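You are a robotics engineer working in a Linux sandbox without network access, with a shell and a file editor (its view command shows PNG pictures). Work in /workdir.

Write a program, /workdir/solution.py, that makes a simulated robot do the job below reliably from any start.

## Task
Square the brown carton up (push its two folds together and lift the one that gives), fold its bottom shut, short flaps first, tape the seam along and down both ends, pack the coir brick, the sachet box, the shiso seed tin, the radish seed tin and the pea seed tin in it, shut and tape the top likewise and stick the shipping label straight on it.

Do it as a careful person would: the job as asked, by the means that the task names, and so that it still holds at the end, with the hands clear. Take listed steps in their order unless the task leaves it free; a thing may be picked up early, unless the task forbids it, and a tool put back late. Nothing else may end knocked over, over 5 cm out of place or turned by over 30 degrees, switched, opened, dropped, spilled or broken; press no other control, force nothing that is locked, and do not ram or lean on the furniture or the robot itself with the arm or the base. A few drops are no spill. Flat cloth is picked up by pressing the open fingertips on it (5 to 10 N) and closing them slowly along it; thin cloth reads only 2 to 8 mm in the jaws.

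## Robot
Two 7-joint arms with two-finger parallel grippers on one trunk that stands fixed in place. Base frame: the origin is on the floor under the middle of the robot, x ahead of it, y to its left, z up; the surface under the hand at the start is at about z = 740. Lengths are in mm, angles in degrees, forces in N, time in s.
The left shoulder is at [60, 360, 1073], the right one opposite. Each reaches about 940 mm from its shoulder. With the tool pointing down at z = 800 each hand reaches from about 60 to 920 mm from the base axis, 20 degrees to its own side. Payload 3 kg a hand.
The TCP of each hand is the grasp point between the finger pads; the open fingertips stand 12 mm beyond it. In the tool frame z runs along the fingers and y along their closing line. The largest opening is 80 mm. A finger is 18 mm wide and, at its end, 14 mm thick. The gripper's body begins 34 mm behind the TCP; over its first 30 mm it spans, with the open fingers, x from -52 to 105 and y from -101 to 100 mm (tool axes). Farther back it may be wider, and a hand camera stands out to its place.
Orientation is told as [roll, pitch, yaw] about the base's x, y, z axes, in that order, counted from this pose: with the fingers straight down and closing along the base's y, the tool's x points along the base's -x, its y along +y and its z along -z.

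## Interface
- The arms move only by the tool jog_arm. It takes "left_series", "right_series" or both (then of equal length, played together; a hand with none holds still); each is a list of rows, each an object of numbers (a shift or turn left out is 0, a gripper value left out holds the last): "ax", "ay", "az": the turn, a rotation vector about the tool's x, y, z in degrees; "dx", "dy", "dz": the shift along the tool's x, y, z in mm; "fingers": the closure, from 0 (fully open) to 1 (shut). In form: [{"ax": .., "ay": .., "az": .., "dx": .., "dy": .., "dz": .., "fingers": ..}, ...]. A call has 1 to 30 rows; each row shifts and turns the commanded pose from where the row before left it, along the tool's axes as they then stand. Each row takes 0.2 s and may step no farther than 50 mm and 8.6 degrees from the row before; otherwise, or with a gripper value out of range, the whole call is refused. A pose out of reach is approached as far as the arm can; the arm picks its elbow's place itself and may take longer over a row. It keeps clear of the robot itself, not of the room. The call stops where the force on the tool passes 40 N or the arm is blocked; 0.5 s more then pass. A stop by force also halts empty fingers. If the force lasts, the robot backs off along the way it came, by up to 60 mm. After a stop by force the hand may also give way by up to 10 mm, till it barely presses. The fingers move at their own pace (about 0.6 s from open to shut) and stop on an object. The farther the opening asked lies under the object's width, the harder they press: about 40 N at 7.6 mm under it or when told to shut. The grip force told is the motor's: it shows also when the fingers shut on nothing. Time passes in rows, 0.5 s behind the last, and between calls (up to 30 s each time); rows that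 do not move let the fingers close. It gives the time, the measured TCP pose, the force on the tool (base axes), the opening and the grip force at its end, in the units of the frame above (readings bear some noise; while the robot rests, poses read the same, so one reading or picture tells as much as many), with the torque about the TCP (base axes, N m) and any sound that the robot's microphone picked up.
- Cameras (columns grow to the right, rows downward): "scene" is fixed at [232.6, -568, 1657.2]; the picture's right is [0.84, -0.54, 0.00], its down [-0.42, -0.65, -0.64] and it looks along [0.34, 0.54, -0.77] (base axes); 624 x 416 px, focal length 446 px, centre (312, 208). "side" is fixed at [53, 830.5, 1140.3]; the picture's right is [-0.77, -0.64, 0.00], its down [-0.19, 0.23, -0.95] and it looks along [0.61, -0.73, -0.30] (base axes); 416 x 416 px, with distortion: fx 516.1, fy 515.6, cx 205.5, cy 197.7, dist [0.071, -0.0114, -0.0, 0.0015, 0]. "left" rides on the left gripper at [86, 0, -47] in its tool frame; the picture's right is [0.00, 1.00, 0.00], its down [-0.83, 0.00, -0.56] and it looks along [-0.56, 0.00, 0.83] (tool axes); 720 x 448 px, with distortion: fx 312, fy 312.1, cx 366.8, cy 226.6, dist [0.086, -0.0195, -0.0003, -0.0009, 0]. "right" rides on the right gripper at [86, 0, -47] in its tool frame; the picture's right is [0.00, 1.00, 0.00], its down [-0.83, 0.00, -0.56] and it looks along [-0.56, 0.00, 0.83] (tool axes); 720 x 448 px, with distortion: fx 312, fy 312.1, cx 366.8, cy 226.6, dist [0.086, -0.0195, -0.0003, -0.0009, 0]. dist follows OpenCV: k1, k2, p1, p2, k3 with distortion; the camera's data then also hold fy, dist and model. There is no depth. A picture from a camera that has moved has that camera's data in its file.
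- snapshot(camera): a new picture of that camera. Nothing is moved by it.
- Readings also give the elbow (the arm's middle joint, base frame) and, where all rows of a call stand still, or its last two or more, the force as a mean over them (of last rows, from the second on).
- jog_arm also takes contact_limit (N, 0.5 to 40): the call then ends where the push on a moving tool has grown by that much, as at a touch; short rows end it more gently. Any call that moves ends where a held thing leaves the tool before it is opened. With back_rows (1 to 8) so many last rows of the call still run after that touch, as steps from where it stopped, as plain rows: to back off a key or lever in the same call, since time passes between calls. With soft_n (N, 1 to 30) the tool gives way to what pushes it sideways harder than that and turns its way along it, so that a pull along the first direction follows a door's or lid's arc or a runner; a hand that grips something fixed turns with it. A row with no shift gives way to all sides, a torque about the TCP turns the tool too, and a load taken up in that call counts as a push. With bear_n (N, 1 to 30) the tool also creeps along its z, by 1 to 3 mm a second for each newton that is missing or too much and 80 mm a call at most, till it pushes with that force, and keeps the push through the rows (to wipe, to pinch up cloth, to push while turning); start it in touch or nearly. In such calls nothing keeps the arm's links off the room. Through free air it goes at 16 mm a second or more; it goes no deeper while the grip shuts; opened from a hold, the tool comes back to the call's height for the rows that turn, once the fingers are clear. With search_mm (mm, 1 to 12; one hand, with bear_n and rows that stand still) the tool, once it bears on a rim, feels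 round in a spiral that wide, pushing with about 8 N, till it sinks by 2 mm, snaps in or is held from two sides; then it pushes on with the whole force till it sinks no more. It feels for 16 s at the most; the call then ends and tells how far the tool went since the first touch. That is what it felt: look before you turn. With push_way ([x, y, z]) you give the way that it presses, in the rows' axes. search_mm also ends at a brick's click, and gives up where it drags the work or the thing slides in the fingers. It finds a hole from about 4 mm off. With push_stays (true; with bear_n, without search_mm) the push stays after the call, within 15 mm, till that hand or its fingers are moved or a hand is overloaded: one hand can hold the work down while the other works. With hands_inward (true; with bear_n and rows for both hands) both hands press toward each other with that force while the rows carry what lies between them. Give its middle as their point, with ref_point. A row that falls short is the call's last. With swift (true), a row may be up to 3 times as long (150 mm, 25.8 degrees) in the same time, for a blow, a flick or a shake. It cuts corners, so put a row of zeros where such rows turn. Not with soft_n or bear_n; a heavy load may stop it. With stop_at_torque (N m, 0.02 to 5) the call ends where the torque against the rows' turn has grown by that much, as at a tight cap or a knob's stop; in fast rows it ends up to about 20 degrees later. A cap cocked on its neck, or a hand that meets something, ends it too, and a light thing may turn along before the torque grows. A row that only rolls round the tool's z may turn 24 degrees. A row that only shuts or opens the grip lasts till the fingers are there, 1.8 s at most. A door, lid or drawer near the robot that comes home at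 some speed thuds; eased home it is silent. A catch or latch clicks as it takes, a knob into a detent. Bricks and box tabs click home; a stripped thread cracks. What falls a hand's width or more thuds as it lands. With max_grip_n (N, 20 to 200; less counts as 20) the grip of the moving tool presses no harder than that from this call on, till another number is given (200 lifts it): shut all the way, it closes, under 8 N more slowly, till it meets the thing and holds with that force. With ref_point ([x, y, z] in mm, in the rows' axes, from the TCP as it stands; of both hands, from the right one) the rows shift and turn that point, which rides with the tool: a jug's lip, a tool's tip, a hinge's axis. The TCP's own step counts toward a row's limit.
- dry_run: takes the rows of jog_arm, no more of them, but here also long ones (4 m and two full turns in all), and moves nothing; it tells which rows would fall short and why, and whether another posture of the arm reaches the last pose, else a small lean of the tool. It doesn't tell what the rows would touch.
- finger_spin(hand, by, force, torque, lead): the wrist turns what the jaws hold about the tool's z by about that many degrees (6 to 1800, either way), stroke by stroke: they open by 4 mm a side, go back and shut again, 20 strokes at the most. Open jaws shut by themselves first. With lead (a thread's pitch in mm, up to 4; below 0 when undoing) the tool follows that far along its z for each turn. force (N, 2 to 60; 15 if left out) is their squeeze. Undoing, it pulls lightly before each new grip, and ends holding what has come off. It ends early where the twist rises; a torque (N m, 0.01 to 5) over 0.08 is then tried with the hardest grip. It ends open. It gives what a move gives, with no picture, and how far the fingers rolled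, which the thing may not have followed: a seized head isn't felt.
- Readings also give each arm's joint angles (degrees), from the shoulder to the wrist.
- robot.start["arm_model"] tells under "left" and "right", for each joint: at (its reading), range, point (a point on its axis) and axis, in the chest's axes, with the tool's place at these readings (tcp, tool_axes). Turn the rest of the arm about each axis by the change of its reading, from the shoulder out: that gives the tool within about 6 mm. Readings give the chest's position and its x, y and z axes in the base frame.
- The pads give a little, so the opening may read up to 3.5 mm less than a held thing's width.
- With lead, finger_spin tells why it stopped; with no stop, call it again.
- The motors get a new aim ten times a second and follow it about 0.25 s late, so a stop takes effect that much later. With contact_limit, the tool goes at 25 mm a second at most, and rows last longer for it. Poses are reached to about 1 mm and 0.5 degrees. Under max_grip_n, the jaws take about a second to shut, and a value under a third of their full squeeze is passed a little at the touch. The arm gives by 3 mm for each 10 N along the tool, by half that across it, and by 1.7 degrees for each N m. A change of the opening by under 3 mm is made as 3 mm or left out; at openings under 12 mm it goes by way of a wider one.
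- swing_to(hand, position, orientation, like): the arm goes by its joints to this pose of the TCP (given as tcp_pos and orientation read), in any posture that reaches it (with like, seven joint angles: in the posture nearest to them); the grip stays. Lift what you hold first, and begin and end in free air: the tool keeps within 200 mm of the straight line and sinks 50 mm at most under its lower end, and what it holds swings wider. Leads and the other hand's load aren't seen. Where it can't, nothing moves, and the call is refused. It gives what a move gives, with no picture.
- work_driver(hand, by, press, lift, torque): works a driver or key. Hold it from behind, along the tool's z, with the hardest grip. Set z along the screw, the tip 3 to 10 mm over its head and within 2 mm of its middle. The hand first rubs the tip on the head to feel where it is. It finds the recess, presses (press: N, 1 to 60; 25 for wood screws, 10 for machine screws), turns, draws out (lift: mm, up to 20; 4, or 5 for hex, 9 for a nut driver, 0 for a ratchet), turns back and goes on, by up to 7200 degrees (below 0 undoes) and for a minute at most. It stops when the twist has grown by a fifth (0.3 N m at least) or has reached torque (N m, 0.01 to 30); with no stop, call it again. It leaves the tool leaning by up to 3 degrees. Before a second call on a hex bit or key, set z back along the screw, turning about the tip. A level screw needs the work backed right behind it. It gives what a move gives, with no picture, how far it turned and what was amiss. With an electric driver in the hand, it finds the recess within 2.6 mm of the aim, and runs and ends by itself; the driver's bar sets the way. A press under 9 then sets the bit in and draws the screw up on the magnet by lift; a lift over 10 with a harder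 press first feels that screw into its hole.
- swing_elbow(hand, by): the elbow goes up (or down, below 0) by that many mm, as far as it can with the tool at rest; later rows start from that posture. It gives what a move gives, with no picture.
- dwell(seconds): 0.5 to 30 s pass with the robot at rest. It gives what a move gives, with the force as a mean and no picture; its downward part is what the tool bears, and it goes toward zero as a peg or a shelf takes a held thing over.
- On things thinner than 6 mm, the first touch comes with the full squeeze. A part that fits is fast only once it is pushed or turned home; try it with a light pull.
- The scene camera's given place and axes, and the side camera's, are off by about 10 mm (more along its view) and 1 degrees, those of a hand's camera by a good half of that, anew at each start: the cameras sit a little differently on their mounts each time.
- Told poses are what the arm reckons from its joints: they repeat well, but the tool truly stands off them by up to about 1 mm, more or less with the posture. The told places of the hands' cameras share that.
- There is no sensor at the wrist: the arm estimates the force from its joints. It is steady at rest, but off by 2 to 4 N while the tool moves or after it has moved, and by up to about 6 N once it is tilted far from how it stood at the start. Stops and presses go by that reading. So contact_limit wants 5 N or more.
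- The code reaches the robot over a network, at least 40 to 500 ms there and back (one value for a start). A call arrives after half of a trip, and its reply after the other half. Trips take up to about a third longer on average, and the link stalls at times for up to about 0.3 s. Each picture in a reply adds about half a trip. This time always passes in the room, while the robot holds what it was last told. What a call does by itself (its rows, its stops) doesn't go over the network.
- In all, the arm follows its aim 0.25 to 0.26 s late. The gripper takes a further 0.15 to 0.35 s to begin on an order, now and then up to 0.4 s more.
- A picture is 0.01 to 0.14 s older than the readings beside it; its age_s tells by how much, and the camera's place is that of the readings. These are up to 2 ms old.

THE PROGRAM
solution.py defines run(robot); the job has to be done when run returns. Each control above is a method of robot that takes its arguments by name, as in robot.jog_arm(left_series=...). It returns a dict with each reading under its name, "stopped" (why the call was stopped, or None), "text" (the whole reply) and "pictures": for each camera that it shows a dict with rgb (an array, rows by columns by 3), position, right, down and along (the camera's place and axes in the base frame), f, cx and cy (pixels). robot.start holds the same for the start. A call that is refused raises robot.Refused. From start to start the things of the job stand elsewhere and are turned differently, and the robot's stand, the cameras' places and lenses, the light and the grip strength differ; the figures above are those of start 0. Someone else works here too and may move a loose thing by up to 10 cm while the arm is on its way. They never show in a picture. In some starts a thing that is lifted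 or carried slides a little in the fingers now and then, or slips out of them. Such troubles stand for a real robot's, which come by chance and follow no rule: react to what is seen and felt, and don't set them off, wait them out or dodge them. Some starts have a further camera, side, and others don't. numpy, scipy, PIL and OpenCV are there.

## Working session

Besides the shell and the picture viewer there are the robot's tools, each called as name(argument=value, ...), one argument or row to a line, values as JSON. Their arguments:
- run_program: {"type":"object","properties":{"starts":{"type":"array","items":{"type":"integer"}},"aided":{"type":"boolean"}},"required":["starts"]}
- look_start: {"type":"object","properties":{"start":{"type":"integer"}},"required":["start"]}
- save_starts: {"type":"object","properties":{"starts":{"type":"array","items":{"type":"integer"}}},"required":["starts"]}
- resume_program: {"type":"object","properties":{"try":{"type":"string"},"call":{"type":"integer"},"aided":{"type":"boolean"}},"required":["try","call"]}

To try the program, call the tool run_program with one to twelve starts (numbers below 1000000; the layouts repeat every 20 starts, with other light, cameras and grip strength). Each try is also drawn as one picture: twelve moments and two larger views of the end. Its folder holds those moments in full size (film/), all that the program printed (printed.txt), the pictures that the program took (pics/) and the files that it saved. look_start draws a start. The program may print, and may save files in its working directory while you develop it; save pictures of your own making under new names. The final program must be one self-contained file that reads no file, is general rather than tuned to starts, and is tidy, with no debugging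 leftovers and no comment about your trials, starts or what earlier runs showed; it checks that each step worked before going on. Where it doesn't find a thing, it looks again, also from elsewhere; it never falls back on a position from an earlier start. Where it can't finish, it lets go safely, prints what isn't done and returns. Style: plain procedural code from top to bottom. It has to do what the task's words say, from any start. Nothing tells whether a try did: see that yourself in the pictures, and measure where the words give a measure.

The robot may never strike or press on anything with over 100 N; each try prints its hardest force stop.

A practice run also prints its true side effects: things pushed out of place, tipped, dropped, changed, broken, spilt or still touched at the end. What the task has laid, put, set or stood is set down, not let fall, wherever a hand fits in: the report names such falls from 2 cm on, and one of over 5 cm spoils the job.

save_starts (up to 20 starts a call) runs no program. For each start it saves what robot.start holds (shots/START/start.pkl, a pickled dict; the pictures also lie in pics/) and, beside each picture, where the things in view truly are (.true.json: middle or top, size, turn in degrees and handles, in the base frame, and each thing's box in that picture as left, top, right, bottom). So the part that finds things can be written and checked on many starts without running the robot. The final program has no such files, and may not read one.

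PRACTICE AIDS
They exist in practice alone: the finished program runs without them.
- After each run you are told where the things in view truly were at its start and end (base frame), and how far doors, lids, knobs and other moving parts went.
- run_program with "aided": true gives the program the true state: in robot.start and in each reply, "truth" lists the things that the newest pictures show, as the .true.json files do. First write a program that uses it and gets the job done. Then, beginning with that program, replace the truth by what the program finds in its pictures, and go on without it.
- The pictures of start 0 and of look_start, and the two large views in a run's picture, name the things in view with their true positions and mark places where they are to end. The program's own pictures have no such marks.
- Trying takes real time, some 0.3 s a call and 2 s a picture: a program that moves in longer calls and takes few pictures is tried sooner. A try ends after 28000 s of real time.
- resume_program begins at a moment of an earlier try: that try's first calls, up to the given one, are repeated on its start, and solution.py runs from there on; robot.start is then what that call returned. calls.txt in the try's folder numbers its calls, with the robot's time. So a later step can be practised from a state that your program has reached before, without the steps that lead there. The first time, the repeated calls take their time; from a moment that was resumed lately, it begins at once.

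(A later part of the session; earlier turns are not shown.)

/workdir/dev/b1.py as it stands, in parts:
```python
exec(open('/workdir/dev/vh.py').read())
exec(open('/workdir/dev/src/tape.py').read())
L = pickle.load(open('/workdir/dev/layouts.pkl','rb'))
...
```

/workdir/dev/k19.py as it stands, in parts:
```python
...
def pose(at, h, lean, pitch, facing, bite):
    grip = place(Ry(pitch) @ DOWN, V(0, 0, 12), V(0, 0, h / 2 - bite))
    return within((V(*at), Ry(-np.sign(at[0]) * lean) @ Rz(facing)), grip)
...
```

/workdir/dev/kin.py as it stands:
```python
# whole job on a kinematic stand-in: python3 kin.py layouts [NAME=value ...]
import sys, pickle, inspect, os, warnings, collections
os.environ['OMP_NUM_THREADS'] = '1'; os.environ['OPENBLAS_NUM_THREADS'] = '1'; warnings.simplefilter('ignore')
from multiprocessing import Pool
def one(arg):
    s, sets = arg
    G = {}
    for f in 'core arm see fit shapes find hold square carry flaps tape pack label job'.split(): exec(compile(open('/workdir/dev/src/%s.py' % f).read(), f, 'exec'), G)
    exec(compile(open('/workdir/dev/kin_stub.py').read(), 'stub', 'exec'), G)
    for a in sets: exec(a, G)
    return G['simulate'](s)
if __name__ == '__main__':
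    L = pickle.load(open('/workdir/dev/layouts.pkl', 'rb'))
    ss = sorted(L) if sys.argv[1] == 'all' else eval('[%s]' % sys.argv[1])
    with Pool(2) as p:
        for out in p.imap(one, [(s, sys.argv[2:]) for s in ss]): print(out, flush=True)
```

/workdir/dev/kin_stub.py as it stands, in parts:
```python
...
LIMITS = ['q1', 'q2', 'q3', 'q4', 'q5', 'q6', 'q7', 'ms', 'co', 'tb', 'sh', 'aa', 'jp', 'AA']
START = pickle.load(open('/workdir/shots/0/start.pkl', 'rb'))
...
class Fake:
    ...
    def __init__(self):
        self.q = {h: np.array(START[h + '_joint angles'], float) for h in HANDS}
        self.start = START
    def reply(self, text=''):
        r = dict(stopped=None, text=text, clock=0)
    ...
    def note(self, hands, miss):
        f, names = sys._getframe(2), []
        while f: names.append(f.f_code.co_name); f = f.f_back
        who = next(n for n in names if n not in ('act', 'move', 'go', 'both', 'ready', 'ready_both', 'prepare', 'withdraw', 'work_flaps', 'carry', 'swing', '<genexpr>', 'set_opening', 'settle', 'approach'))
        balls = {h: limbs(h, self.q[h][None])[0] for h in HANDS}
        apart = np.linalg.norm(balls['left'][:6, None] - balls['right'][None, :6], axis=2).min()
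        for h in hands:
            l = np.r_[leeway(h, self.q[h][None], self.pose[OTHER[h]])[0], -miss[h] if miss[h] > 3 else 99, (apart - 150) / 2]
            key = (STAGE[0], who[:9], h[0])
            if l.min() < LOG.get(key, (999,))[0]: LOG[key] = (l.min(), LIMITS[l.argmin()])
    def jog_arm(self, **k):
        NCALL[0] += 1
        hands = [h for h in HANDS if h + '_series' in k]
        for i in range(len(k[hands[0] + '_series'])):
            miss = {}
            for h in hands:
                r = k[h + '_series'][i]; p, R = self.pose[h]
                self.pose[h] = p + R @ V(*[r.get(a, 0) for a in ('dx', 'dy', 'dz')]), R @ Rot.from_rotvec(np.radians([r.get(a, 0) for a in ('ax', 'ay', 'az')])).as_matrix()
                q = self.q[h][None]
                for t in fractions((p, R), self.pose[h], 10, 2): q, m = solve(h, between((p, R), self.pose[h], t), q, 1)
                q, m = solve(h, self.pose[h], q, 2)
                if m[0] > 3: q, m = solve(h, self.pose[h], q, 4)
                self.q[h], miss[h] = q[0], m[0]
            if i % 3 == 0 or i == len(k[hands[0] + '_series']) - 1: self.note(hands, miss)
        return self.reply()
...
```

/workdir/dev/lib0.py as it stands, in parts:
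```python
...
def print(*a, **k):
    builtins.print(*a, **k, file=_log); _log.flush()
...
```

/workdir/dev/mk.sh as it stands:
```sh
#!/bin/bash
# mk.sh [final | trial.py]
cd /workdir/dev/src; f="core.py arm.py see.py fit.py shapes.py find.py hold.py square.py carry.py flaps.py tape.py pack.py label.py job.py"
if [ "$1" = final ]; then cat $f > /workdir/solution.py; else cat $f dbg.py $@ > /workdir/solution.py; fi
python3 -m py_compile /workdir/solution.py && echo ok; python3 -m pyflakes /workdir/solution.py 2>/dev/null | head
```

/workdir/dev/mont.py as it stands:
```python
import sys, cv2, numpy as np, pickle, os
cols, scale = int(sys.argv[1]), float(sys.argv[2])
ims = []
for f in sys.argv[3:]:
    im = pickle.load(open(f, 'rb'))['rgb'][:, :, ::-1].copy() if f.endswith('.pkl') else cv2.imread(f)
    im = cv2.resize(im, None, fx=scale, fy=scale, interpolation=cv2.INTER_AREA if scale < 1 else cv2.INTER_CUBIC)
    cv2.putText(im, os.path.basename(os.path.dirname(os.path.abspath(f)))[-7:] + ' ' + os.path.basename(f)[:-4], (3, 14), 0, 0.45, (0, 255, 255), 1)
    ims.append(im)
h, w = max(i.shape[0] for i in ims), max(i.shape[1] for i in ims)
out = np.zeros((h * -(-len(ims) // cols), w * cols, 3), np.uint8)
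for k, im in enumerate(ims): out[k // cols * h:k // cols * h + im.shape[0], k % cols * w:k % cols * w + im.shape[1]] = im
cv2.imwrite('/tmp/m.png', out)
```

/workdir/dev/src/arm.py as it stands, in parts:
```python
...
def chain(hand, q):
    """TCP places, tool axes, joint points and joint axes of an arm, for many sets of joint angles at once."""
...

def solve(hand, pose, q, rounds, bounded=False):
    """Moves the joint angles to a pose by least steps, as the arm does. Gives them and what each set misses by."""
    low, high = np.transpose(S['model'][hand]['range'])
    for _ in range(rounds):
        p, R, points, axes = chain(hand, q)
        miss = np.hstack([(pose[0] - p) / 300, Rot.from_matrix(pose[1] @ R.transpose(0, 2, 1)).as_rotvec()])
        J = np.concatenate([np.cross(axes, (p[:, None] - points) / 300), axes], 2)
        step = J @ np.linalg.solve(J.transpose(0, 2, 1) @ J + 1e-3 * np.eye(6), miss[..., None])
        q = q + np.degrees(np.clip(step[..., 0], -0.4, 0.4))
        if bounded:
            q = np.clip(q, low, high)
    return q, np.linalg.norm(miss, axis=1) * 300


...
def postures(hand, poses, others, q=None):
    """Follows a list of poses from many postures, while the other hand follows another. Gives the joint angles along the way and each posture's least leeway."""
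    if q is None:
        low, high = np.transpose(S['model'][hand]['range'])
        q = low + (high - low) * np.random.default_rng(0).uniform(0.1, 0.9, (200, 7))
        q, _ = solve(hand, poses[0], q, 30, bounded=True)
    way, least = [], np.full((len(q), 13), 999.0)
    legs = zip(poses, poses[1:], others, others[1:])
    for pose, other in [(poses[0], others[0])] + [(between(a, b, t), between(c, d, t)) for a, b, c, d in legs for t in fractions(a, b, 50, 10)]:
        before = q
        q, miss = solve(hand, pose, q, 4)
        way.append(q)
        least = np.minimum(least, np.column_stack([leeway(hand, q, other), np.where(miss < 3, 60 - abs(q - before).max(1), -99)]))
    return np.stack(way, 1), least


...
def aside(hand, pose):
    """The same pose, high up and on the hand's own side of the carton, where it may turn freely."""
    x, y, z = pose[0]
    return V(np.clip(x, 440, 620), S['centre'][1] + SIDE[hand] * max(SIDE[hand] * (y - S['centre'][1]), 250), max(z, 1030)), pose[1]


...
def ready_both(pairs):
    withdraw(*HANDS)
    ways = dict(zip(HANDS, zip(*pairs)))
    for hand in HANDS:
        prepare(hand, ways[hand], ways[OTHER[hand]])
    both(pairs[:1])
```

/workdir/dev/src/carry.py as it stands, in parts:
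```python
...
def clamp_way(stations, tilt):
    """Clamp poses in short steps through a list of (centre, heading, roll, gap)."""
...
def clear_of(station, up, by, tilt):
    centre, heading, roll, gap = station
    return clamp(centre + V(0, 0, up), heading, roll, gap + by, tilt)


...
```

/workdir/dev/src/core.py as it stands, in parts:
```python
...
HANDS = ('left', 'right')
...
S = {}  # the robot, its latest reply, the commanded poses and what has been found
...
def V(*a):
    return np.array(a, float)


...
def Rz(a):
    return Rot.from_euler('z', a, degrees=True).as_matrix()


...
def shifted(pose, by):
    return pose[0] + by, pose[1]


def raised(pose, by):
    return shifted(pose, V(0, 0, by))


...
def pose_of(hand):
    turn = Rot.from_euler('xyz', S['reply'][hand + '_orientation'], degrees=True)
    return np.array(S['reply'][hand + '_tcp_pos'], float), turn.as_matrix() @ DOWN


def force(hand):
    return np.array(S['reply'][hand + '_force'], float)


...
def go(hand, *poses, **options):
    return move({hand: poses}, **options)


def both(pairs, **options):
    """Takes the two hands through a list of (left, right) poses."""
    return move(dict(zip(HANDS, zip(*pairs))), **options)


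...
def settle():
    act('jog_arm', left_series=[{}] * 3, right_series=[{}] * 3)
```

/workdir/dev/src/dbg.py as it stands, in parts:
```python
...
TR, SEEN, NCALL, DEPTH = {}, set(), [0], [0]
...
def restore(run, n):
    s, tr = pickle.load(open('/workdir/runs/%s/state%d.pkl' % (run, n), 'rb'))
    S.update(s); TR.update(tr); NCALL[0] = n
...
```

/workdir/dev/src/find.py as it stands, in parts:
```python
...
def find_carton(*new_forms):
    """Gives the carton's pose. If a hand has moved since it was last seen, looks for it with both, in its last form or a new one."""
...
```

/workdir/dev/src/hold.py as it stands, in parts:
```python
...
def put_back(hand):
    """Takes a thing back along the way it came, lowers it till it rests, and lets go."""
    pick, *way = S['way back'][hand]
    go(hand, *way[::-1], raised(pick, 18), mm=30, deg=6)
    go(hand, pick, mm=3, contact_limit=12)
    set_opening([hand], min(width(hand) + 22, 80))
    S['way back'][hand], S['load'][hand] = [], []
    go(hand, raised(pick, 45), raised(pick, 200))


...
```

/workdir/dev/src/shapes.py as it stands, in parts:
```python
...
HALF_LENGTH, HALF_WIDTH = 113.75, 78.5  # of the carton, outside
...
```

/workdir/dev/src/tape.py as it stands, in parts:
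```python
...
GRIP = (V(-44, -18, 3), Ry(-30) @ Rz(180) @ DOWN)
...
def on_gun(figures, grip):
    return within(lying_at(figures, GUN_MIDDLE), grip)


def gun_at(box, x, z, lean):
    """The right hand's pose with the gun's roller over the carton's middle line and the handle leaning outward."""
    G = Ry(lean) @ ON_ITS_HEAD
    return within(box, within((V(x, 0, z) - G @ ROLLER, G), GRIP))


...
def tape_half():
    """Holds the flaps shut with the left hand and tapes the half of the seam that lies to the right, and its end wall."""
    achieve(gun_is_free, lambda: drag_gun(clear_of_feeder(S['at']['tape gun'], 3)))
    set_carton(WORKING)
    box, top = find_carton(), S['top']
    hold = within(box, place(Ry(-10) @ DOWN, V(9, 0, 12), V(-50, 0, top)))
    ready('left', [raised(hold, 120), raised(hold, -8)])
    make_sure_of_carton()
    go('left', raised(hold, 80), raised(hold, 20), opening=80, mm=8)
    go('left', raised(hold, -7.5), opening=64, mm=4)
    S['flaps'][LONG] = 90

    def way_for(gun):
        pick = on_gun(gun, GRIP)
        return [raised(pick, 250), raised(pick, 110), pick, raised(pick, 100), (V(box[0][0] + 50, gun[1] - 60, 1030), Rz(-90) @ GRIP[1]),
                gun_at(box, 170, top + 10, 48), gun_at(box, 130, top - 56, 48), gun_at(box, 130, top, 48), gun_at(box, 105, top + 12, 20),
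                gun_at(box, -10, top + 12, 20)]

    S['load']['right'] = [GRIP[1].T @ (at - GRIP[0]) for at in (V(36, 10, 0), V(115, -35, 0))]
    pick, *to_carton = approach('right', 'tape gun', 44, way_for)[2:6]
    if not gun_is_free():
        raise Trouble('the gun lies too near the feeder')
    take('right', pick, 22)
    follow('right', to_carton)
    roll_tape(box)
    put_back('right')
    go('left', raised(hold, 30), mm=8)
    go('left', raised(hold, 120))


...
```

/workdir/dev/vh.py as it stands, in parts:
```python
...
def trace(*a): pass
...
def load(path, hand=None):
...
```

```bash
cd /workdir/dev; python3 kin.py 8 "UPTO=5" "verbose('4', ['take','follow','pack'], 'left')" > /tmp/a.txt 2>&1 & python3 kin.py 5 "UPTO=3" "verbose('2', ['take','follow','roll_tape','put_back'])" > /tmp/b.txt 2>&1; wait; awk '{gsub(/[][]/," "); if ($5>150 || $5<-150) print NR, $0}' /tmp/a.txt | head -50; grep -n put_back /tmp/b.txt | head -30
```

```text
142 follow  567.   2. 945.    161.  -37. -114.  115.  -69.   59.  -45.  0
143 follow  587. -50. 947.    167.  -42. -117.  107.  -75.   58.  -52.  0
144 pack  587. -50. 927.    169.  -44. -119.  108.  -77.   57.  -50.  0
145 pack  587. -50. 867.    172.  -49. -124.  107.  -83.   54.  -46.  0
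146 pack  587. -50. 847.    173.  -51. -126.  106.  -85.   53.  -44.  0
147 pack  589. -48. 844.    173.  -51. -126.  106.  -85.   53.  -44.  0
148 pack  593. -44. 835.    174.  -52. -127.  105.  -86.   53.  -44.  0
149 pack  593. -44. 823.    174.  -53. -128.  105.  -87.   52.  -43.  0
150 pack  593. -44. 812.    175.  -54. -129.  104.  -89.   52.  -43.  0
151 pack  593. -44. 800.    176.  -55. -130.  104.  -90.   51.  -42.  0
152 pack  593. -44. 797.    176.  -56. -130.  104.  -90.   51.  -42.  0
153 pack  593. -44. 797.    176.  -56. -130.  104.  -90.   51.  -42.  0
154 pack  593. -44. 797.    176.  -56. -130.  104.  -90.   51.  -42.  0
155 pack  593. -44. 797.    176.  -56. -130.  104.  -90.   51.  -42.  0
156 pack  593. -44. 797.    176.  -56. -130.  104.  -90.   51.  -42.  0
157 pack  593. -44. 797.    176.  -56. -130.  104.  -90.   51.  -42.  0
158 pack  592. -43. 804.    175.  -55. -129.  104.  -89.   51.  -42.  0
159 pack  589. -39. 827.    173.  -52. -128.  107.  -87.   52.  -43.  0
160 pack  588. -42. 857.    172.  -49. -125.  107.  -84.   53.  -45.  0
161 pack  587. -50. 947.    167.  -42. -117.  107.  -74.   57.  -52.  0
162 pack  587. -16. 958.    161.  -38. -114.  112.  -73.   55.  -53.  0
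200 follow  528.  -7. 958.    160.  -32. -120.  112.  -15.   55.   86.  0
201 follow  519. -88. 966.    173.  -37. -124.  102.  -18.   58.   93.  0
202 pack  519. -88. 946.    174.  -39. -125.  103.  -19.   56.   94.  0
203 pack  519. -88. 886.    177.  -44. -129.  104.  -23.   50.   94.  0
204 pack  519. -88. 866.    178.  -46. -131.  104.  -24.   49.   95.  0
205 pack  519. -88. 862.    178.  -46. -131.  104.  -25.   48.   95.  0
206 pack  519. -88. 850.    179.  -47. -132.  104.  -25.   47.   95.  0
207 pack  519. -88. 838.    179.  -48. -133.  103.  -26.   46.   95.  0
208 pack  519. -88. 827.    180.  -49. -134.  103.  -27.   46.   95.  0
209 pack  519. -88. 816.    180.  -50. -135.  103.  -27.   45.   95.  0
210 pack  519. -88. 816.    180.  -50. -135.  103.  -27.   45.   95.  0
211 pack  519. -88. 816.    180.  -50. -135.  103.  -27.   45.   95.  0
212 pack  519. -88. 816.    180.  -50. -135.  103.  -27.   45.   95.  0
213 pack  519. -88. 816.    180.  -50. -135.  103.  -27.   45.   95.  0
214 pack  519. -88. 816.    180.  -50. -135.  103.  -27.   45.   95.  0
215 pack  519. -88. 823.    180.  -50. -134.  103.  -27.   45.   95.  0
216 pack  519. -88. 846.    179.  -47. -132.  104.  -25.   47.   95.  0
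217 pack  519. -88. 886.    177.  -44. -129.  104.  -23.   50.   94.  0
218 pack  519. -88. 966.    173.  -37. -124.  102.  -18.   58.   93.  0
219 pack  519. -53. 974.    167.  -33. -121.  107.  -16.   58.   90.  0
256  0
60:put_back [ 651. -131. 1104.] [114. -48. -87. 133.  17.  -2. -34.] 0
61:put_back [ 693. -181. 1048.] [115. -61. -95. 126.  16.   6. -38.] 0
62:put_back [ 692. -205. 1029.] [114. -54. -99. 122.  13.  19. -37.] 0
63:put_back [ 669. -216. 1029.] [ 114.  -43. -101.  121.    7.   33.  -36.] 0
64:put_back [ 646. -228. 1029.] [ 114.  -34. -102.  118.   -0.   45.  -37.] 0
65:put_back [ 624. -239. 1029.] [ 116.  -27. -103.  117.   -8.   55.  -40.] 0
66:put_back [ 601. -250. 1030.] [ 118.  -20. -103.  117.  -16.   63.  -44.] 0
67:put_back [ 578. -261. 1030.] [ 118.  -13. -101.  119.  -23.   68.  -48.] 0
68:put_back [ 571. -265. 1030.] [ 118.  -10. -100.  121.  -25.   69.  -49.] 0
69:put_back [ 563. -269. 1030.] [117.  -7. -99. 122. -27.  69. -51.] 0
70:put_back [ 541. -273. 1020.] [ 122.   10. -104.  131.  -23.   60.  -66.] 0
71:put_back [ 521. -266.  990.] [ 132.   16. -113.  142.  -21.   44.  -79.] 0
72:put_back [ 500. -258.  961.] [ 138.   19. -118.  152.  -25.   29.  -89.] 0
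73:put_back [ 480. -250.  931.] [ 137.   19. -119.  159.  -33.   14.  -96.] 0
74:put_back [ 460. -242.  902.] [ 122.   20. -107.  163.  -46.   -4.  -99.] 0
75:put_back [ 439. -235.  872.] [ 101.   30.  -88.  166.  -49.  -26. -109.] 0
76:put_back [ 439. -235.  790.] [  83.   50.  -62.  162.  -34.  -44. -107.] 0
77:put_back [ 439. -235.  787.] [  83.   50.  -61.  161.  -34.  -44. -107.] 0
78:put_back [ 439. -235.  778.] [  82.   52.  -59.  161.  -32.  -45. -106.] 0
79:put_back [ 439. -235.  772.] [  81.   54.  -58.  160.  -31.  -46. -106.] 0
80:put_back [ 439. -235.  772.] [  81.   54.  -58.  160.  -31.  -46. -106.] 0
81:put_back [ 439. -235.  795.] [  84.   49.  -63.  162.  -35.  -43. -107.] 0
82:put_back [ 439. -235.  894.] [ 113.   24. -102.  166.  -54.  -20. -108.] 0
83:put_back [ 439. -235.  972.] [ 190.   23. -178.  168.  -45.    7. -125.] 0
144:put_back [ 651. -131. 1104.] [114. -48. -87. 133.  17.  -2. -34.] 0
145:put_back [ 693. -181. 1048.] [115. -61. -95. 126.  16.   6. -38.] 0
146:put_back [ 692. -205. 1029.] [114. -54. -99. 122.  13.  19. -37.] 0
147:put_back [ 669. -216. 1029.] [ 114.  -43. -101.  121.    7.   33.  -36.] 0
148:put_back [ 646. -228. 1029.] [ 114.  -34. -102.  118.   -0.   45.  -37.] 0
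149:put_back [ 624. -239. 1029.] [ 116.  -27. -103.  117.   -8.   55.  -40.] 0
```

```bash
cd /workdir/dev; cat > /tmp/sv.py <<'EOF'
import pickle, re, numpy as np
G = {}
for f in 'core arm'.split(): exec(open('/workdir/dev/src/%s.py' % f).read(), G)
globals().update(G)
st = pickle.load(open('/workdir/shots/0/start.pkl', 'rb')); S.update(model=st['arm_model'], chest=V(*st['chest position']))
def sv(hand, q):
    p, R, points, axes = chain(hand, q)
    J = np.concatenate([np.cross(axes, (p[:, None] - points) / 300), axes], 2)
    return np.linalg.svd(J, compute_uv=False)[:, -1]
for f, hand, a, b in ('/tmp/b.txt', 'right', 0, 84), ('/tmp/a.txt', 'left', 110, 205):
    for l in open(f).read().split('\n')[a:b:3]:
        n = [float(x) for x in re.findall(r'-?\d+', l)]
        print(l, '%.3f' % sv(hand, V(*n[3:10])[None])[0])
EOF
python3 /tmp/sv.py
```

```text
take [ 439. -235.  850.] [ 104.  -31.  -99.  157. -119.   33.  -71.] 0 0.285
take [ 439. -235.  791.] [ 117.  -42. -114.  154. -131.   41.  -66.] 0 0.369
take [ 439. -235.  772.] [ 120.  -45. -118.  153. -134.   43.  -65.] 0 0.384
take [ 439. -235.  792.] [ 117.  -42. -114.  154. -131.   41.  -66.] 0 0.369
follow [ 446. -237.  882.] [  94.  -26.  -86.  158. -107.   31.  -73.] 0 0.225
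follow [ 507. -261.  971.] [ 92. -23. -70. 144. -64.  59. -59.] 0 0.317
follow [ 556. -272. 1030.] [113.  -3. -94. 124. -28.  69. -54.] 1 0.047
follow [ 624. -239. 1029.] [ 115.  -28. -102.  117.   -9.   55.  -39.] 0 0.320
follow [ 692. -205. 1029.] [114. -55. -99. 123.  11.  19. -36.] 0 0.469
roll_tape [ 694. -183. 1002.] [117. -67. -99. 126.  14.   5. -39.] 0 0.470
roll_tape [ 679. -164.  984.] [118. -70. -99. 128.  14.   0. -41.] 0 0.464
roll_tape [ 679. -164.  968.] [ 119.  -71. -101.  128.   13.   -0.  -42.] 0 0.469
roll_tape [ 679. -164. 1012.] [117. -66. -97. 129.  15.   2. -38.] 0 0.464
roll_tape [ 680. -166. 1038.] [116. -62. -95. 129.  15.   2. -37.] 0 0.464
roll_tape [ 644. -123. 1094.] [116. -46. -89. 134.  15.  -6. -35.] 0 0.447
roll_tape [ 623.  -98. 1094.] [118. -39. -88. 137.  14. -12. -35.] 0 0.411
roll_tape [ 604.  -75. 1094.] [120. -37. -87. 139.  16. -15. -33.] 0 0.381
roll_tape [ 571.  -36. 1094.] [125. -34. -86. 141.  19. -20. -30.] 0 0.340
roll_tape [ 551.  -12. 1108.] [125. -30. -83. 142.  22. -21. -28.] 0 0.296
roll_tape [ 628. -103. 1123.] [114. -42. -84. 135.  18.  -6. -32.] 0 0.419
put_back [ 693. -181. 1048.] [115. -61. -95. 126.  16.   6. -38.] 0 0.462
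put_back [ 646. -228. 1029.] [ 114.  -34. -102.  118.   -0.   45.  -37.] 0 0.369
put_back [ 578. -261. 1030.] [ 118.  -13. -101.  119.  -23.   68.  -48.] 0 0.182
put_back [ 541. -273. 1020.] [ 122.   10. -104.  131.  -23.   60.  -66.] 0 0.156
put_back [ 480. -250.  931.] [ 137.   19. -119.  159.  -33.   14.  -96.] 0 0.177
put_back [ 439. -235.  790.] [  83.   50.  -62.  162.  -34.  -44. -107.] 0 0.301
put_back [ 439. -235.  772.] [  81.   54.  -58.  160.  -31.  -46. -106.] 0 0.320
put_back [ 439. -235.  894.] [ 113.   24. -102.  166.  -54.  -20. -108.] 0 0.137
pack [ 543.  188. 1041.] [ 91. -16. -74. 129.   4.  54.  24.] 0 0.219
pack [ 534.  188. 1064.] [ 94. -34. -73. 131. -19.  54. -27.] 0 0.376
pack [ 530.  168. 1075.] [ 98. -41. -73. 131. -26.  56. -50.] 0 0.422
pack [465. 258. 993.] [ 96. -30. -70. 138. -45.  77. -27.] 0 0.356
pack [465. 258. 895.] [116. -22. -96. 142. -48.  61. -24.] 0 0.235
take [465. 258. 863.] [ 125.  -25. -106.  142.  -53.   58.  -20.] 0 0.292
take [465. 258. 804.] [ 136.  -34. -120.  140.  -64.   57.  -13.] 0 0.427
take [465. 258. 785.] [ 139.  -36. -123.  139.  -67.   56.  -11.] 0 0.457
take [465. 258. 805.] [ 136.  -33. -120.  140.  -64.   57.  -13.] 0 0.420
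follow [465. 258. 935.] [103. -22. -81. 141. -44.  65. -28.] 0 0.249
follow [536.  78. 942.] [ 148.  -29. -109.  124.  -60.   60.  -38.] 0 0.367
pack [587. -50. 927.] [ 169.  -44. -119.  108.  -77.   57.  -50.] 0 0.447
pack [589. -48. 844.] [ 173.  -51. -126.  106.  -85.   53.  -44.] 0 0.443
pack [593. -44. 812.] [ 175.  -54. -129.  104.  -89.   52.  -43.] 0 0.437
pack [593. -44. 797.] [ 176.  -56. -130.  104.  -90.   51.  -42.] 0 0.432
pack [593. -44. 797.] [ 176.  -56. -130.  104.  -90.   51.  -42.] 0 0.432
pack [589. -39. 827.] [ 173.  -52. -128.  107.  -87.   52.  -43.] 0 0.440
pack [587. -16. 958.] [ 161.  -38. -114.  112.  -73.   55.  -53.] 0 0.436
pack [ 580.  188. 1036.] [104. -31. -80. 132. -59.  49. -71.] 0 0.367
pack [ 530.  188. 1075.] [ 96. -45. -73. 131. -29.  58. -50.] 0 0.443
pack [ 532.  174. 1072.] [ 98. -41. -73. 131. -27.  56. -42.] 0 0.423
pack [ 547.  224. 1049.] [ 90. -20. -74. 128. -10.  59.   9.] 0 0.256
pack [ 558.  263. 1030.] [ 109.   -7. -100.  122.    5.   67.   47.] 0 0.132
pack [558. 263. 921.] [ 126.  -23. -116.  127.  -12.   53.   57.] 0 0.332
pack [558. 263. 891.] [ 129.  -27. -121.  128.  -16.   49.   59.] 0 0.380
take [558. 263. 819.] [ 137.  -35. -131.  127.  -24.   42.   63.] 0 0.460
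take [558. 263. 781.] [ 141.  -40. -136.  126.  -28.   39.   65.] 0 0.471
take [558. 263. 787.] [ 140.  -39. -135.  126.  -27.   39.   65.] 0 0.472
follow [558. 263. 905.] [ 127.  -25. -119.  128.  -14.   51.   58.] 0 0.358
follow [546. 155. 941.] [ 136.  -24. -114.  125.  -10.   53.   68.] 0 0.331
follow [519. -88. 966.] [ 173.  -37. -124.  102.  -18.   58.   93.] 0 0.373
pack [519. -88. 866.] [ 178.  -46. -131.  104.  -24.   49.   95.] 0 0.411
```

```bash
cd /workdir/dev; python3 - <<'EOF'
s = open('src/arm.py').read()
s = s.replace('''def solve(hand, pose, q, rounds, bounded=False):
    """Moves the joint angles to a pose by least steps, as the arm does. Gives them and what each set misses by."""''', '''def solve(hand, pose, q, rounds, bounded=False):
    """Moves the joint angles to a pose by least steps, as the arm does. Gives them, what each set misses by and how far it is from singular."""''')
s = s.replace("    return q, np.linalg.norm(miss, axis=1) * 300\n", "    return q, np.linalg.norm(miss, axis=1) * 300, np.linalg.svd(J, compute_uv=False)[:, -1]\n")
s = s.replace("        q, _ = solve(hand, poses[0], q, 30, bounded=True)\n", "        q = solve(hand, poses[0], q, 30, bounded=True)[0]\n")
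s = s.replace("""        before = q
        q, miss = solve(hand, pose, q, 4)
""", """        q, miss, regular = solve(hand, pose, q, 4)
""")
s = s.replace("np.where(miss < 3, 60 - abs(q - before).max(1), -99)", "np.where(miss < 3, 120 * regular - 8, -99)")
open('src/arm.py', 'w').write(s)
s = open('kin_stub.py').read()
s = s.replace("q, m = solve(", "q, m, sg = solve(").replace("self.q[h], miss[h] = q[0], m[0]", "self.q[h], miss[h] = q[0], m[0]; self.sg[h] = sg[0]").replace("self.start = START\n", "self.start = START; self.sg = {}\n")
s = s.replace("-miss[h] if miss[h] > 3 else 99", "-miss[h] if miss[h] > 3 else 120 * self.sg[h]")
s += '''
def plans():
    global postures
    old = postures
    def postures(hand, poses, others, q=None):
        r = old(hand, poses, others, q); i = r[1].min(1).argmax()
        print(STAGE[0], hand, 'direct' if q is not None else 'best', '%.0f%s' % (r[1][i].min(), LIMITS[r[1][i].argmin()]), r[0][i][0].round(), poses[-2][0].round())
        return r
'''
open('kin_stub.py', 'w').write(s)
EOF
python3 kin.py 8 "UPTO=5" "plans()" 2>&1 | grep "^4 left\|^8" | head -50
```

```text
4 left direct 20sh [ 65. -14. -46. 132.  11.  52. -77.] [522. -62. 790.]
4 left direct 28jp [ 69.  18. -58. 109.  21.  91.  47.] [ 530.  168. 1075.]
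4 left direct 19jp [ 87. -25. -65. 132.  -5.  51. -65.] [541. -99. 799.]
4 left direct 27jp [ 68.  -3. -54. 128.  20.  57.  42.] [ 530.  168. 1075.]
4 left direct 18jp [ 83. -22. -62. 132.  -1.  51. -68.] [593. -44. 797.]
4 left direct 25jp [ 62.  -5. -44. 136. -34.  28. -92.] [ 530.  168. 1075.]
4 left direct 33jp [ 67. -15. -48. 132.  10.  52. -76.] [519. -88. 816.]
4 left direct 31jp [ 58.  -3. -41. 127.  11.  64.  51.] [ 530.  168. 1075.]
4 left direct 24sh [ 75. -18. -55. 132.   6.  51. -73.] [564. -50. 819.]
```

```bash
cd /workdir; ls shots/7/pics runs/101_start22 | head -30; ls runs/101_start22/film; python3 dev/mont.py 2 1.4 shots/7/pics/*scene.png shots/13/pics/*scene.png
```

```text
runs/101_start22:
calls.txt
film
film.png
log.txt
p0006l_survey.pkl
p0007r_survey.pkl
p0016l_survey.pkl
p0017r_survey.pkl
p0019l_survey.pkl
p0020r_survey.pkl
p0022l_survey.pkl
p0023r_survey.pkl
p0025l_survey.pkl
p0026r_survey.pkl
p0028l_survey.pkl
p0029r_survey.pkl
p0039l_find_carton.pkl
p0040r_find_carton.pkl
p0046l_find_carton.pkl
p0047r_find_carton.pkl
p0053l_make_sure_of_carton.pkl
p0054r_make_sure_of_carton.pkl
p0065l_find_carton.pkl
p0066r_find_carton.pkl
p0072l_make_sure_of_carton.pkl
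p0073r_make_sure_of_carton.pkl
p0090l_find_carton.pkl
p0091r_find_carton.pkl
p0102l_make_sure_of_carton.pkl
00_0s.png
01_48s.png
02_101s.png
03_188s.png
04_294s.png
05_457s.png
06_668s.png
07_825s.png
08_1023s.png
09_1326s.png
10_1633s.png
11_1933s.png
```

View /tmp/m.png

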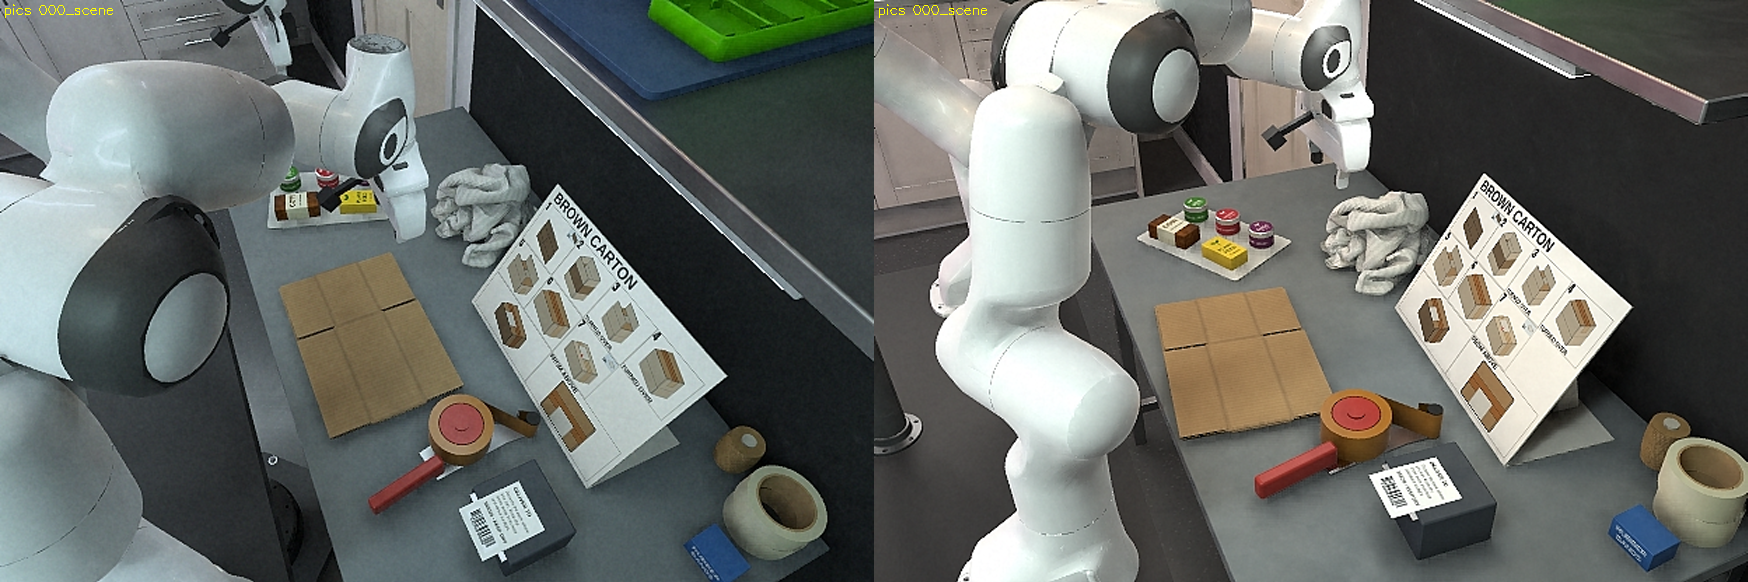

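```bash
cd /workdir; cut -c1-170 runs/101_start22/log.txt | tail -n +14 | grep -v "found\|low "
```

```text
#47 carton flat [431.6 -41.3  21.1] true [405.0, 29.0, 742.0] -69.0/0 
#47 square_up t=66
 #47 lay_sheet_straight t=66
 #66 carton flat [437.8  -2.8   0.5] true [438.0, 72.0, 742.0] -90.0/0 
#91 carton tube [438.4  59.    0.8  16. ] true [438.0, 121.0, 848.0] -89.0/73 
#91 stand_bottom_up t=149
#126 carton bottom up [539.4  -1.5   0.4   1.9  -7.7  -1.6   0.    0.8] true [542.0, 75.0, 866.0] -180.0/90 
#126 swivel -50 t=210
#148 carton bottom up [539.4  -1.5 -51.3  12.3   0.6   1.4  -4.5  -0.4] true [608.0, 32.0, 866.0] 130.0/90 
#148 splay_flaps slice(0, 2, None) -90 t=248
#168 carton bottom up [537.9  -1.9 -60.7  -2.6 -48.3 -49.5  -5.9  -1.2] true [603.0, 38.0, 866.0] 120.0/90 baB=-50 frB=-50
#168 fold_short_flaps t=288
#185 carton bottom up [538.2  -2.1 -60.9  -0.6 -48.4 -49.3  88.   88. ] true [605.0, 36.0, 866.0] 120.0/90 baB=-50 frB=-50 leB=87 riB=88
#185 raise_flaps slice(0, 2, None) 90 t=320
#204 carton bottom up [537.8  -1.6 -61.    0.8  46.2  45.5  88.   88. ] true [605.0, 34.0, 866.0] 119.0/90 baB=45 frB=47 leB=88 riB=88
#204 tape_half t=362
 #204 drag_gun t=362
 #223 carton bottom up [537.9  -1.6 -61.    0.8  46.3  45.7  88.3  88. ] true [605.0, 34.0, 866.0] 119.0/90 baB=45 frB=47 leB=88 riB=88
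 #223 swivel -50 t=389
 #243 carton bottom up [539.2  -1.4 -50.6   0.9  46.2  45.6  88.2  88. ] true [599.0, 47.0, 866.0] 130.0/90 baB=45 frB=46 leB=88 riB=88
 #274 felt -3.0 [ 2.5 -8.1 -5.8] FL [-1.8  1.9 17. ]
 #286 felt -3.0 [ 0.3 -4.3  1.5] FL [-1.   0.9 16.5]
#304 carton bottom up [538.2  -1.  -50.6   0.9  90.9  89.7  88.2  88. ] true [598.0, 47.0, 866.0] 130.0/90 baB=90 frB=90 leB=90 riB=90
#304 swivel 40 t=546
#325 carton bottom up [536.3  -3.5  40.3   1.8  90.2  89.9  88.1  84.7] true [489.0, 56.0, 866.0] -140.0/90 baB=90 frB=90 leB=90 riB=90
#325 swivel -50 t=585
#345 carton bottom up [477.5 -53.9 -49.4   0.9  95.7  92.8  88.1  82.8] true [417.0, -103.0, 866.0] -49.0/90 baB=90 frB=90 leB=90 riB=90
#345 swivel -50 t=622
#367 carton bottom up [538.7  -1.5 -50.4   0.9  90.7  92.3  88.1  83.7] true [479.0, -49.0, 866.0] -50.0/90 baB=90 frB=90 leB=90 riB=90
#367 taped share 0.23
#367 tape_half t=658
 #398 felt -3.0 [ 2.4 -7.2 -5.3] FL [-1.1  0.6 16.2]
 #410 felt -3.0 [-0.4 -3.3  5.2] FL [-0.1  0.  15.5]
#428 carton bottom up [538.6  -1.2 -50.4   0.9  87.7  89.3  88.1  83.2] true [478.0, -49.0, 866.0] -50.0/90 baB=90 frB=90 leB=90 riB=90
#428 stand_on_end t=785
 #428 swivel 0 t=785
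 #448 carton bottom up [541.6  -1.9   0.1   1.2  83.6 108.9  84.9  84.9] true [540.0, -78.0, 866.0] 0.0/90 baB=90 frB=90 leB=90 riB=90
#470 carton on end [490.   18.1   0.9] true [528.0, -59.0, 853.0] 90.0/89 baB=90 frB=90 leB=90
#470 stand_upright t=861
#497 carton upright [537.8  -1.5   0.4  -1.4  -1.5   1.3   0.5   0.5] true [539.0, -79.0, 792.0] 180.0/90 
#497 swivel -50 t=913
#517 carton upright [539.4  -0.3 -50.2  -1.3  -0.5   1.6  -0.6   1.1] true [481.0, -51.0, 792.0] 130.0/90 
#517 splay_flaps slice(0, 2, None) -120 t=948
#537 carton upright [540.    1.3 -49.4  -0.6 -65.  -67.4  -0.8   2.9] true [481.0, -50.0, 792.0] 130.0/90 baT=-67 frT=-68
#537 splay_flaps slice(2, 4, None) -127.5 t=989
#556 carton upright [539.7   1.2 -49.7  -0.2 -65.3 -67.4 -72.3 -72. ] true [481.0, -49.0, 792.0] 130.0/90 baT=-67 frT=-68 leT=-72 riT=-73
#556 pack coir brick t=1026
 #579 in carton True [('coir', [25.0, 26.0, 763.0], 5)]
#579 pack sachet box t=1066
 #586 carton upright [539.1   0.5 -49.4  -0.2 -65.3 -67.2 -72.1 -71.8] true [480.0, -50.0, 792.0] 130.0/90 baT=-67 frT=-68 leT=-72 riT=-73
 #612 in carton True [('coir', [29.0, 24.0, 763.0], 6), ('sach', [-28.0, 33.0, 762.0], 8)]
#612 pack shiso seed tin t=1123
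 #619 carton upright [536.4   3.7 -49.3  -0.  -65.5 -67.6 -72.3 -71.5] true [478.0, -47.0, 792.0] 130.0/90 baT=-67 frT=-68 leT=-72 riT=-73
 #642 in carton True [('coir', [24.0, 22.0, 763.0], 6), ('sach', [-33.0, 29.0, 762.0], 8), ('shis', [-23.0, -50.0, 766.0], 6)]
#642 pack radish seed tin t=1173
 #649 carton upright [539.1   5.7 -48.   -0.2 -65.1 -67.1 -72.2 -71.8] true [481.0, -46.0, 792.0] 131.0/90 baT=-67 frT=-68 leT=-72 riT=-73
 #671 in carton True [('coir', [25.0, 24.0, 763.0], 5), ('sach', [-32.0, 33.0, 762.0], 8), ('shis', [-24.0, -46.0, 766.0], 6), ('radi', [-1.0, 40.0, 798.0], 5)]
#671 pack pea seed tin t=1221
 #678 carton upright [538.9   5.8 -48.   -0.2 -65.2 -67.4 -72.1 -71.7] true [481.0, -46.0, 792.0] 131.0/90 baT=-67 frT=-68 leT=-72 riT=-72
 #694 ["stopped in row 13 (left hand): the force on the tool changed by as much as was asked; the commanded pose now lies on the row's line, as far along as the tool go"]
 #700 in carton True [('coir', [25.0, 24.0, 763.0], 5), ('sach', [-32.0, 33.0, 762.0], 8), ('shis', [-24.0, -46.0, 766.0], 6), ('radi', [-1.0, 40.0, 798.0], 5), ('pea ', 
#707 carton upright [539.    6.  -48.   -0.1 -65.4 -67.5 -72.2 -71.8] true [481.0, -46.0, 792.0] 131.0/90 baT=-67 frT=-68 leT=-72 riT=-72
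#707 raise_flaps slice(2, 4, None) 8 t=1282
#725 carton upright [539.4   5.6 -48.4  -0.6 -65.6 -67.4 -15.3 -10.1] true [482.0, -47.0, 792.0] 131.0/90 baT=-66 frT=-68 leT=-13 riT=-13
#725 fold_short_flaps t=1315
#742 carton upright [539.3   5.  -48.   -0.4 -65.3 -67.4  91.7  89.2] true [482.0, -47.0, 792.0] 131.0/90 baT=-66 frT=-68 leT=88 riT=88
#742 raise_flaps slice(0, 2, None) 95 t=1351
#761 carton upright [540.3   6.3 -49.7  -1.5  40.6  37.3  92.8  89.5] true [482.0, -45.0, 792.0] 131.0/90 baT=40 frT=37 leT=88 riT=88
#761 tape_half t=1392
 #793 felt -3.0 [ 3.4 -8.2 -5.5] FL [-1.5  1.5 19.6]
 #806 felt -4.5 [ 1.8 -2.5  4.6] FL [-0.7  0.9 19.1]
#824 carton upright [539.3   6.3 -49.7  -1.4  89.9  98.   93.9  90.2] true [482.0, -45.0, 792.0] 131.0/90 baT=90 frT=90 leT=90 riT=90
#824 swivel 40 t=1520
 #838 MOVED sachet box [565.0, -31.0, 762.0] 176.0 -> [582.0, -8.0, 762.0] -139.0 8
#847 carton upright [536.5  -4.5  40.3  -1.2  90.4 102.3  94.6  85.9] true [587.0, -62.0, 792.0] -140.0/90 baT=90 frT=90 leT=90 riT=90
#847 swivel -50 t=1560
 #857 MOVED coir brick [532.0, -37.0, 763.0] 40.0 -> [590.0, -33.0, 763.0] 85.0 6
 #857 MOVED shiso seed tin [524.0, 48.0, 766.0] -136.0 -> [524.0, 23.0, 766.0] -92.0 6
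 #857 MOVED pea seed tin [525.0, 9.0, 803.0] -55.0 -> [553.0, -5.0, 803.0] -11.0 8
#867 carton upright [574.5  25.5 -54.   -1.3  97.9 106.6  95.   82.1] true [635.0, 72.0, 792.0] -54.0/90 baT=90 frT=90 leT=90 riT=90
#867 swivel -50 t=1599
#889 carton upright [539.7  -0.4 -50.2  -1.4 102.8 113.   95.1  83.2] true [597.0, 51.0, 792.0] -50.0/90 baT=90 frT=90 leT=90 riT=90
#889 taped share 0.23
#889 tape_half t=1634
 #922 felt -6.0 [ 4.1 -8.1 -5.6] FL [-1.   2.8 15.9]
 #935 felt -4.5 [ 0.6 -3.3  3.3] FL [ 0.   2.  15.3]
#953 carton upright [540.4  -0.7 -50.2  -1.6  88.6  87.6  95.   82.5] true [598.0, 50.0, 792.0] -50.0/90 baT=90 frT=90 leT=90 riT=90
#953 labelled False q 0.00 {'centre': [523.0, -452.0, 815.0], 'yaw': -92.0, 'tilt': 0}
#953 stick_label t=1759
 #953 swivel 30 t=1759
 #974 carton upright [544.5   0.5  30.5  -1.2  87.4  86.8  96.7  84.8] true [504.0, 66.0, 792.0] 30.0/90 baT=90 frT=90 leT=90 riT=90
 #1002 slide [-2.2  0.1  0.4] q 0.71
#1055 carton upright [544.5   0.5  30.4  -1.2  86.7  86.   96.7  84.5] true [504.0, 66.0, 792.0] 30.0/90 baT=90 frT=90 leT=90 riT=90
#1055 labelled True q 1.05 {'centre': [564.0, -28.0, 845.0], 'yaw': -59.0, 'tilt': 0}
#1055 END t=1932 cpu 77
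```

```bash
cd /workdir/dev; python3 - <<'EOF'
s = open('src/arm.py').read()
s = s.replace("    return V(np.clip(x, 440, 620), S['centre'][1]", "    return V(np.clip(x, 440 + 60 * max(pose[1][0, 2], 0), 620), S['centre'][1]")
open('src/arm.py', 'w').write(s)
s = open('src/tape.py').read()
old = s[s.index("        pick = on_gun(gun, GRIP)\n"):s.index("    S['load']['right'] = [GRIP")]
new = """        pick = on_gun(gun, GRIP)
        out = shifted(pick, V(max(455 - pick[0][0], 0), 0, 0))  # nearer than this, the arm cannot fold to pass its shoulder
        return [raised(out, 250), raised(out, 110), pick, raised(out, 100), (V(box[0][0] + 50, gun[1] - 60, 1030), Rz(-90) @ GRIP[1]),
                gun_at(box, 170, top + 10, 48), gun_at(box, 130, top - 56, 48), gun_at(box, 130, top, 48), gun_at(box, 105, top + 12, 20),
                gun_at(box, -10, top + 12, 20)]

"""
s = s.replace(old, new)
open('src/tape.py', 'w').write(s)
s = open('src/hold.py').read()
s = s.replace("    go(hand, raised(pick, 45), raised(pick, 200))\n", "    go(hand, raised(pick, 45), *way[:1])\n")
open('src/hold.py', 'w').write(s)
EOF
cat > src/t1.py <<'EOF'
def lg(tag):
    c = TR['brown carton']
    trace(tag, 'FL', force('left'), 'FR', force('right'), 'dL', pose_of('left')[0] - S['left'][0], 'dR', pose_of('right')[0] - S['right'][0], c['centre'], c['yaw'], 'brown carton' in SEEN)
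def swivel2(heading, by_ends, squeeze, to):
    find_carton()
    gap, extra = (HALF_LENGTH - HALF_WIDTH - squeeze, 90) if by_ends else (-squeeze, 0)
    tilt, depth = (55, 14) if S['flaps'][:2].min() < 20 else (78, 28)
    height = V(0, 0, S['top'] - depth)
    first, last = (S['centre'] + height, S['heading'] - extra, 0, gap), (to + height, heading + extra, 0, gap)
    way = clamp_way([first, last], tilt)
    before = [clear_of(first, 110, 42, tilt - 8), clear_of(first, 0, 17, tilt), clear_of(first, 0, 0, tilt)]
    after = [clear_of(last, 0, 17, tilt), clear_of(last, 110, 42, tilt - 8)]
    ready_both(before + way[::3] + after)
    both(before[1:2], opening=56 if by_ends else 80, mm=20); settle(); lg('near')
    both(before[2:], mm=4); settle(); lg('grip')
    for k in range(0, len(way), 4):
        both(way[k:k + 4], mm=15, deg=5); lg('way')
    both(after[:1], mm=5); lg('off')
    both(after[1:]); lg('up')
    S.update(centre=to, heading=heading)
    find_carton()
def trial():
    restore('101_start22', 325)
    for h in HANDS: S[h] = pose_of(h)
    swivel2(-50, True, 2, S['spot'])
    swivel2(-50, False, 2, S['spot'])
    swivel2(-50, False, 2, S['spot'] + Rz(-50) @ V(-50, 0, 0))
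    swivel2(-50, False, 4, S['spot'] + Rz(-50) @ V(-50, 0, 0))
    swivel2(40, False, 4, S['spot'])
    swivel2(-50, True, 4, S['spot'])
EOF
./mk.sh t1.py; sed -n 324,327p ../runs/101_start22/calls.txt | cut -c1-150
```

```text
ok
324 585.5 s snapshot
325 586.0 s snapshot
326 589.1 s swing_to
327 591.9 s swing_to
```

resume_program(
  try="101_start22",
  call=325,
  aided=true,
)

```text
start 22: the program ran to its end; ended at 813 s after 133 calls; force stops 0; side effects: none; picture: runs/102_start22/film.png
truly, at the start (base frame, mm): brown carton middle [405.0, 29.0, 742.0], turned -69.0 degrees; coir brick middle [598.0, 317.0, 763.0], turned -153.0 degrees; brown carton inside top [363.0, 13.0, 818.0], turned -69.0 degrees; sachet box middle [541.0, 445.0, 761.0], turned -160.0 degrees; shiso seed tin middle [446.0, 427.0, 766.0], turned -164.0 degrees; radish seed tin middle [484.0, 343.0, 766.0], turned -154.0 degrees; pea seed tin middle [521.0, 259.0, 766.0], turned -144.0 degrees; shipping label middle [523.0, -452.0, 815.0], turned -92.0 degrees; picking board middle [528.0, 362.0, 743.0], turned -156.0 degrees; carton leaflet middle [828.0, -190.0, 873.0], turned -86.0 degrees; brown carton left top flap middle [472.0, 92.0, 748.0], turned to 0.0 degrees (shut 90.0, open 0.0); brown carton back top flap middle [541.0, -80.0, 751.0], turned to 0.0 degrees (shut 90.0, open 0.0); brown carton left wall middle [393.0, 62.0, 748.0], turned to 2.0 degrees (shut 90.0, open 0.0); red tape gun middle [500.0, -290.0, 769.0], turned 13.0 degrees; brown carton front top flap middle [488.0, 60.0, 742.0], turned to 0.0 degrees (shut 90.0, open 0.0); brown carton right wall middle [471.0, -144.0, 744.0], turned to 2.0 degrees (shut 90.0, open 0.0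)
truly, at the end (base frame, mm): brown carton middle [583.0, 35.0, 866.0], turned 131.0 degrees; coir brick middle [598.0, 317.0, 763.0], turned -153.0 degrees; brown carton inside top [525.0, -16.0, 911.0], turned 131.0 degrees; sachet box middle [541.0, 445.0, 761.0], turned -160.0 degrees; shiso seed tin middle [446.0, 427.0, 766.0], turned -164.0 degrees; radish seed tin middle [484.0, 343.0, 766.0], turned -154.0 degrees; pea seed tin middle [521.0, 259.0, 766.0], turned -144.0 degrees; shipping label middle [523.0, -452.0, 815.0], turned -92.0 degrees; brown carton left bottom flap middle [573.0, -69.0, 913.0], turned to 89.8 degrees (shut 90.0, open 0.0); brown carton back bottom flap middle [494.0, -39.0, 917.0], turned to 89.8 degrees (shut 90.0, open 0.0); brown carton right bottom flap middle [475.0, 40.0, 913.0], turned to 89.8 degrees (shut 90.0, open 0.0); brown carton left wall middle [598.0, -99.0, 866.0], turned to 88.6 degrees (shut 90.0, open 0.0); brown carton right wall middle [450.0, 69.0, 866.0], turned to 88.6 degrees (shut 90.0, open 0.0); brown carton front bottom flap middle [554.0, 9.0, 917.0], turned to 90.1 degrees (shut 90.0, open 0.0); brown carton back wall middle [465.0, -64.0, 866.0], turned to 91.4 degrees (shut 90.0, open 0.0); red tape gun middle [487.0, -276.0, 769.0], turned 5.0 degrees
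truly, parts that move: brown carton left top flap turns from 90 (shut) to 0 (open) degrees: 0 at the start, 0 to 0 on the way, -0 at the end; brown carton back top flap turns from 90 (shut) to 0 (open) degrees: 0 at the start, -0.3 to 1.3 on the way, 0.9 at the end; brown carton left wall turns from 90 (shut) to 0 (open) degrees: 2 at the start, 2 to 135 on the way, 88.6 at the end; brown carton front top flap turns from 90 (shut) to 0 (open) degrees: 0 at the start, 0 to 1.2 on the way, 0.7 at the end; brown carton right wall turns from 90 (shut) to 0 (open) degrees: 2 at the start, 2 to 135 on the way, 88.6 at the end; brown carton back wall turns from 90 (shut) to 0 (open) degrees: 178 at the start, 45 to 178 on the way, 91.4 at the end; brown carton right bottom flap turns from 90 (shut) to 0 (open) degrees: -0 at the start, -0 to 150.7 on the way, 89.8 at the end; brown carton back bottom flap turns from 90 (shut) to 0 (open) degrees: 0 at the start, -88.9 to 90.3 on the way, 89.8 at the end
```

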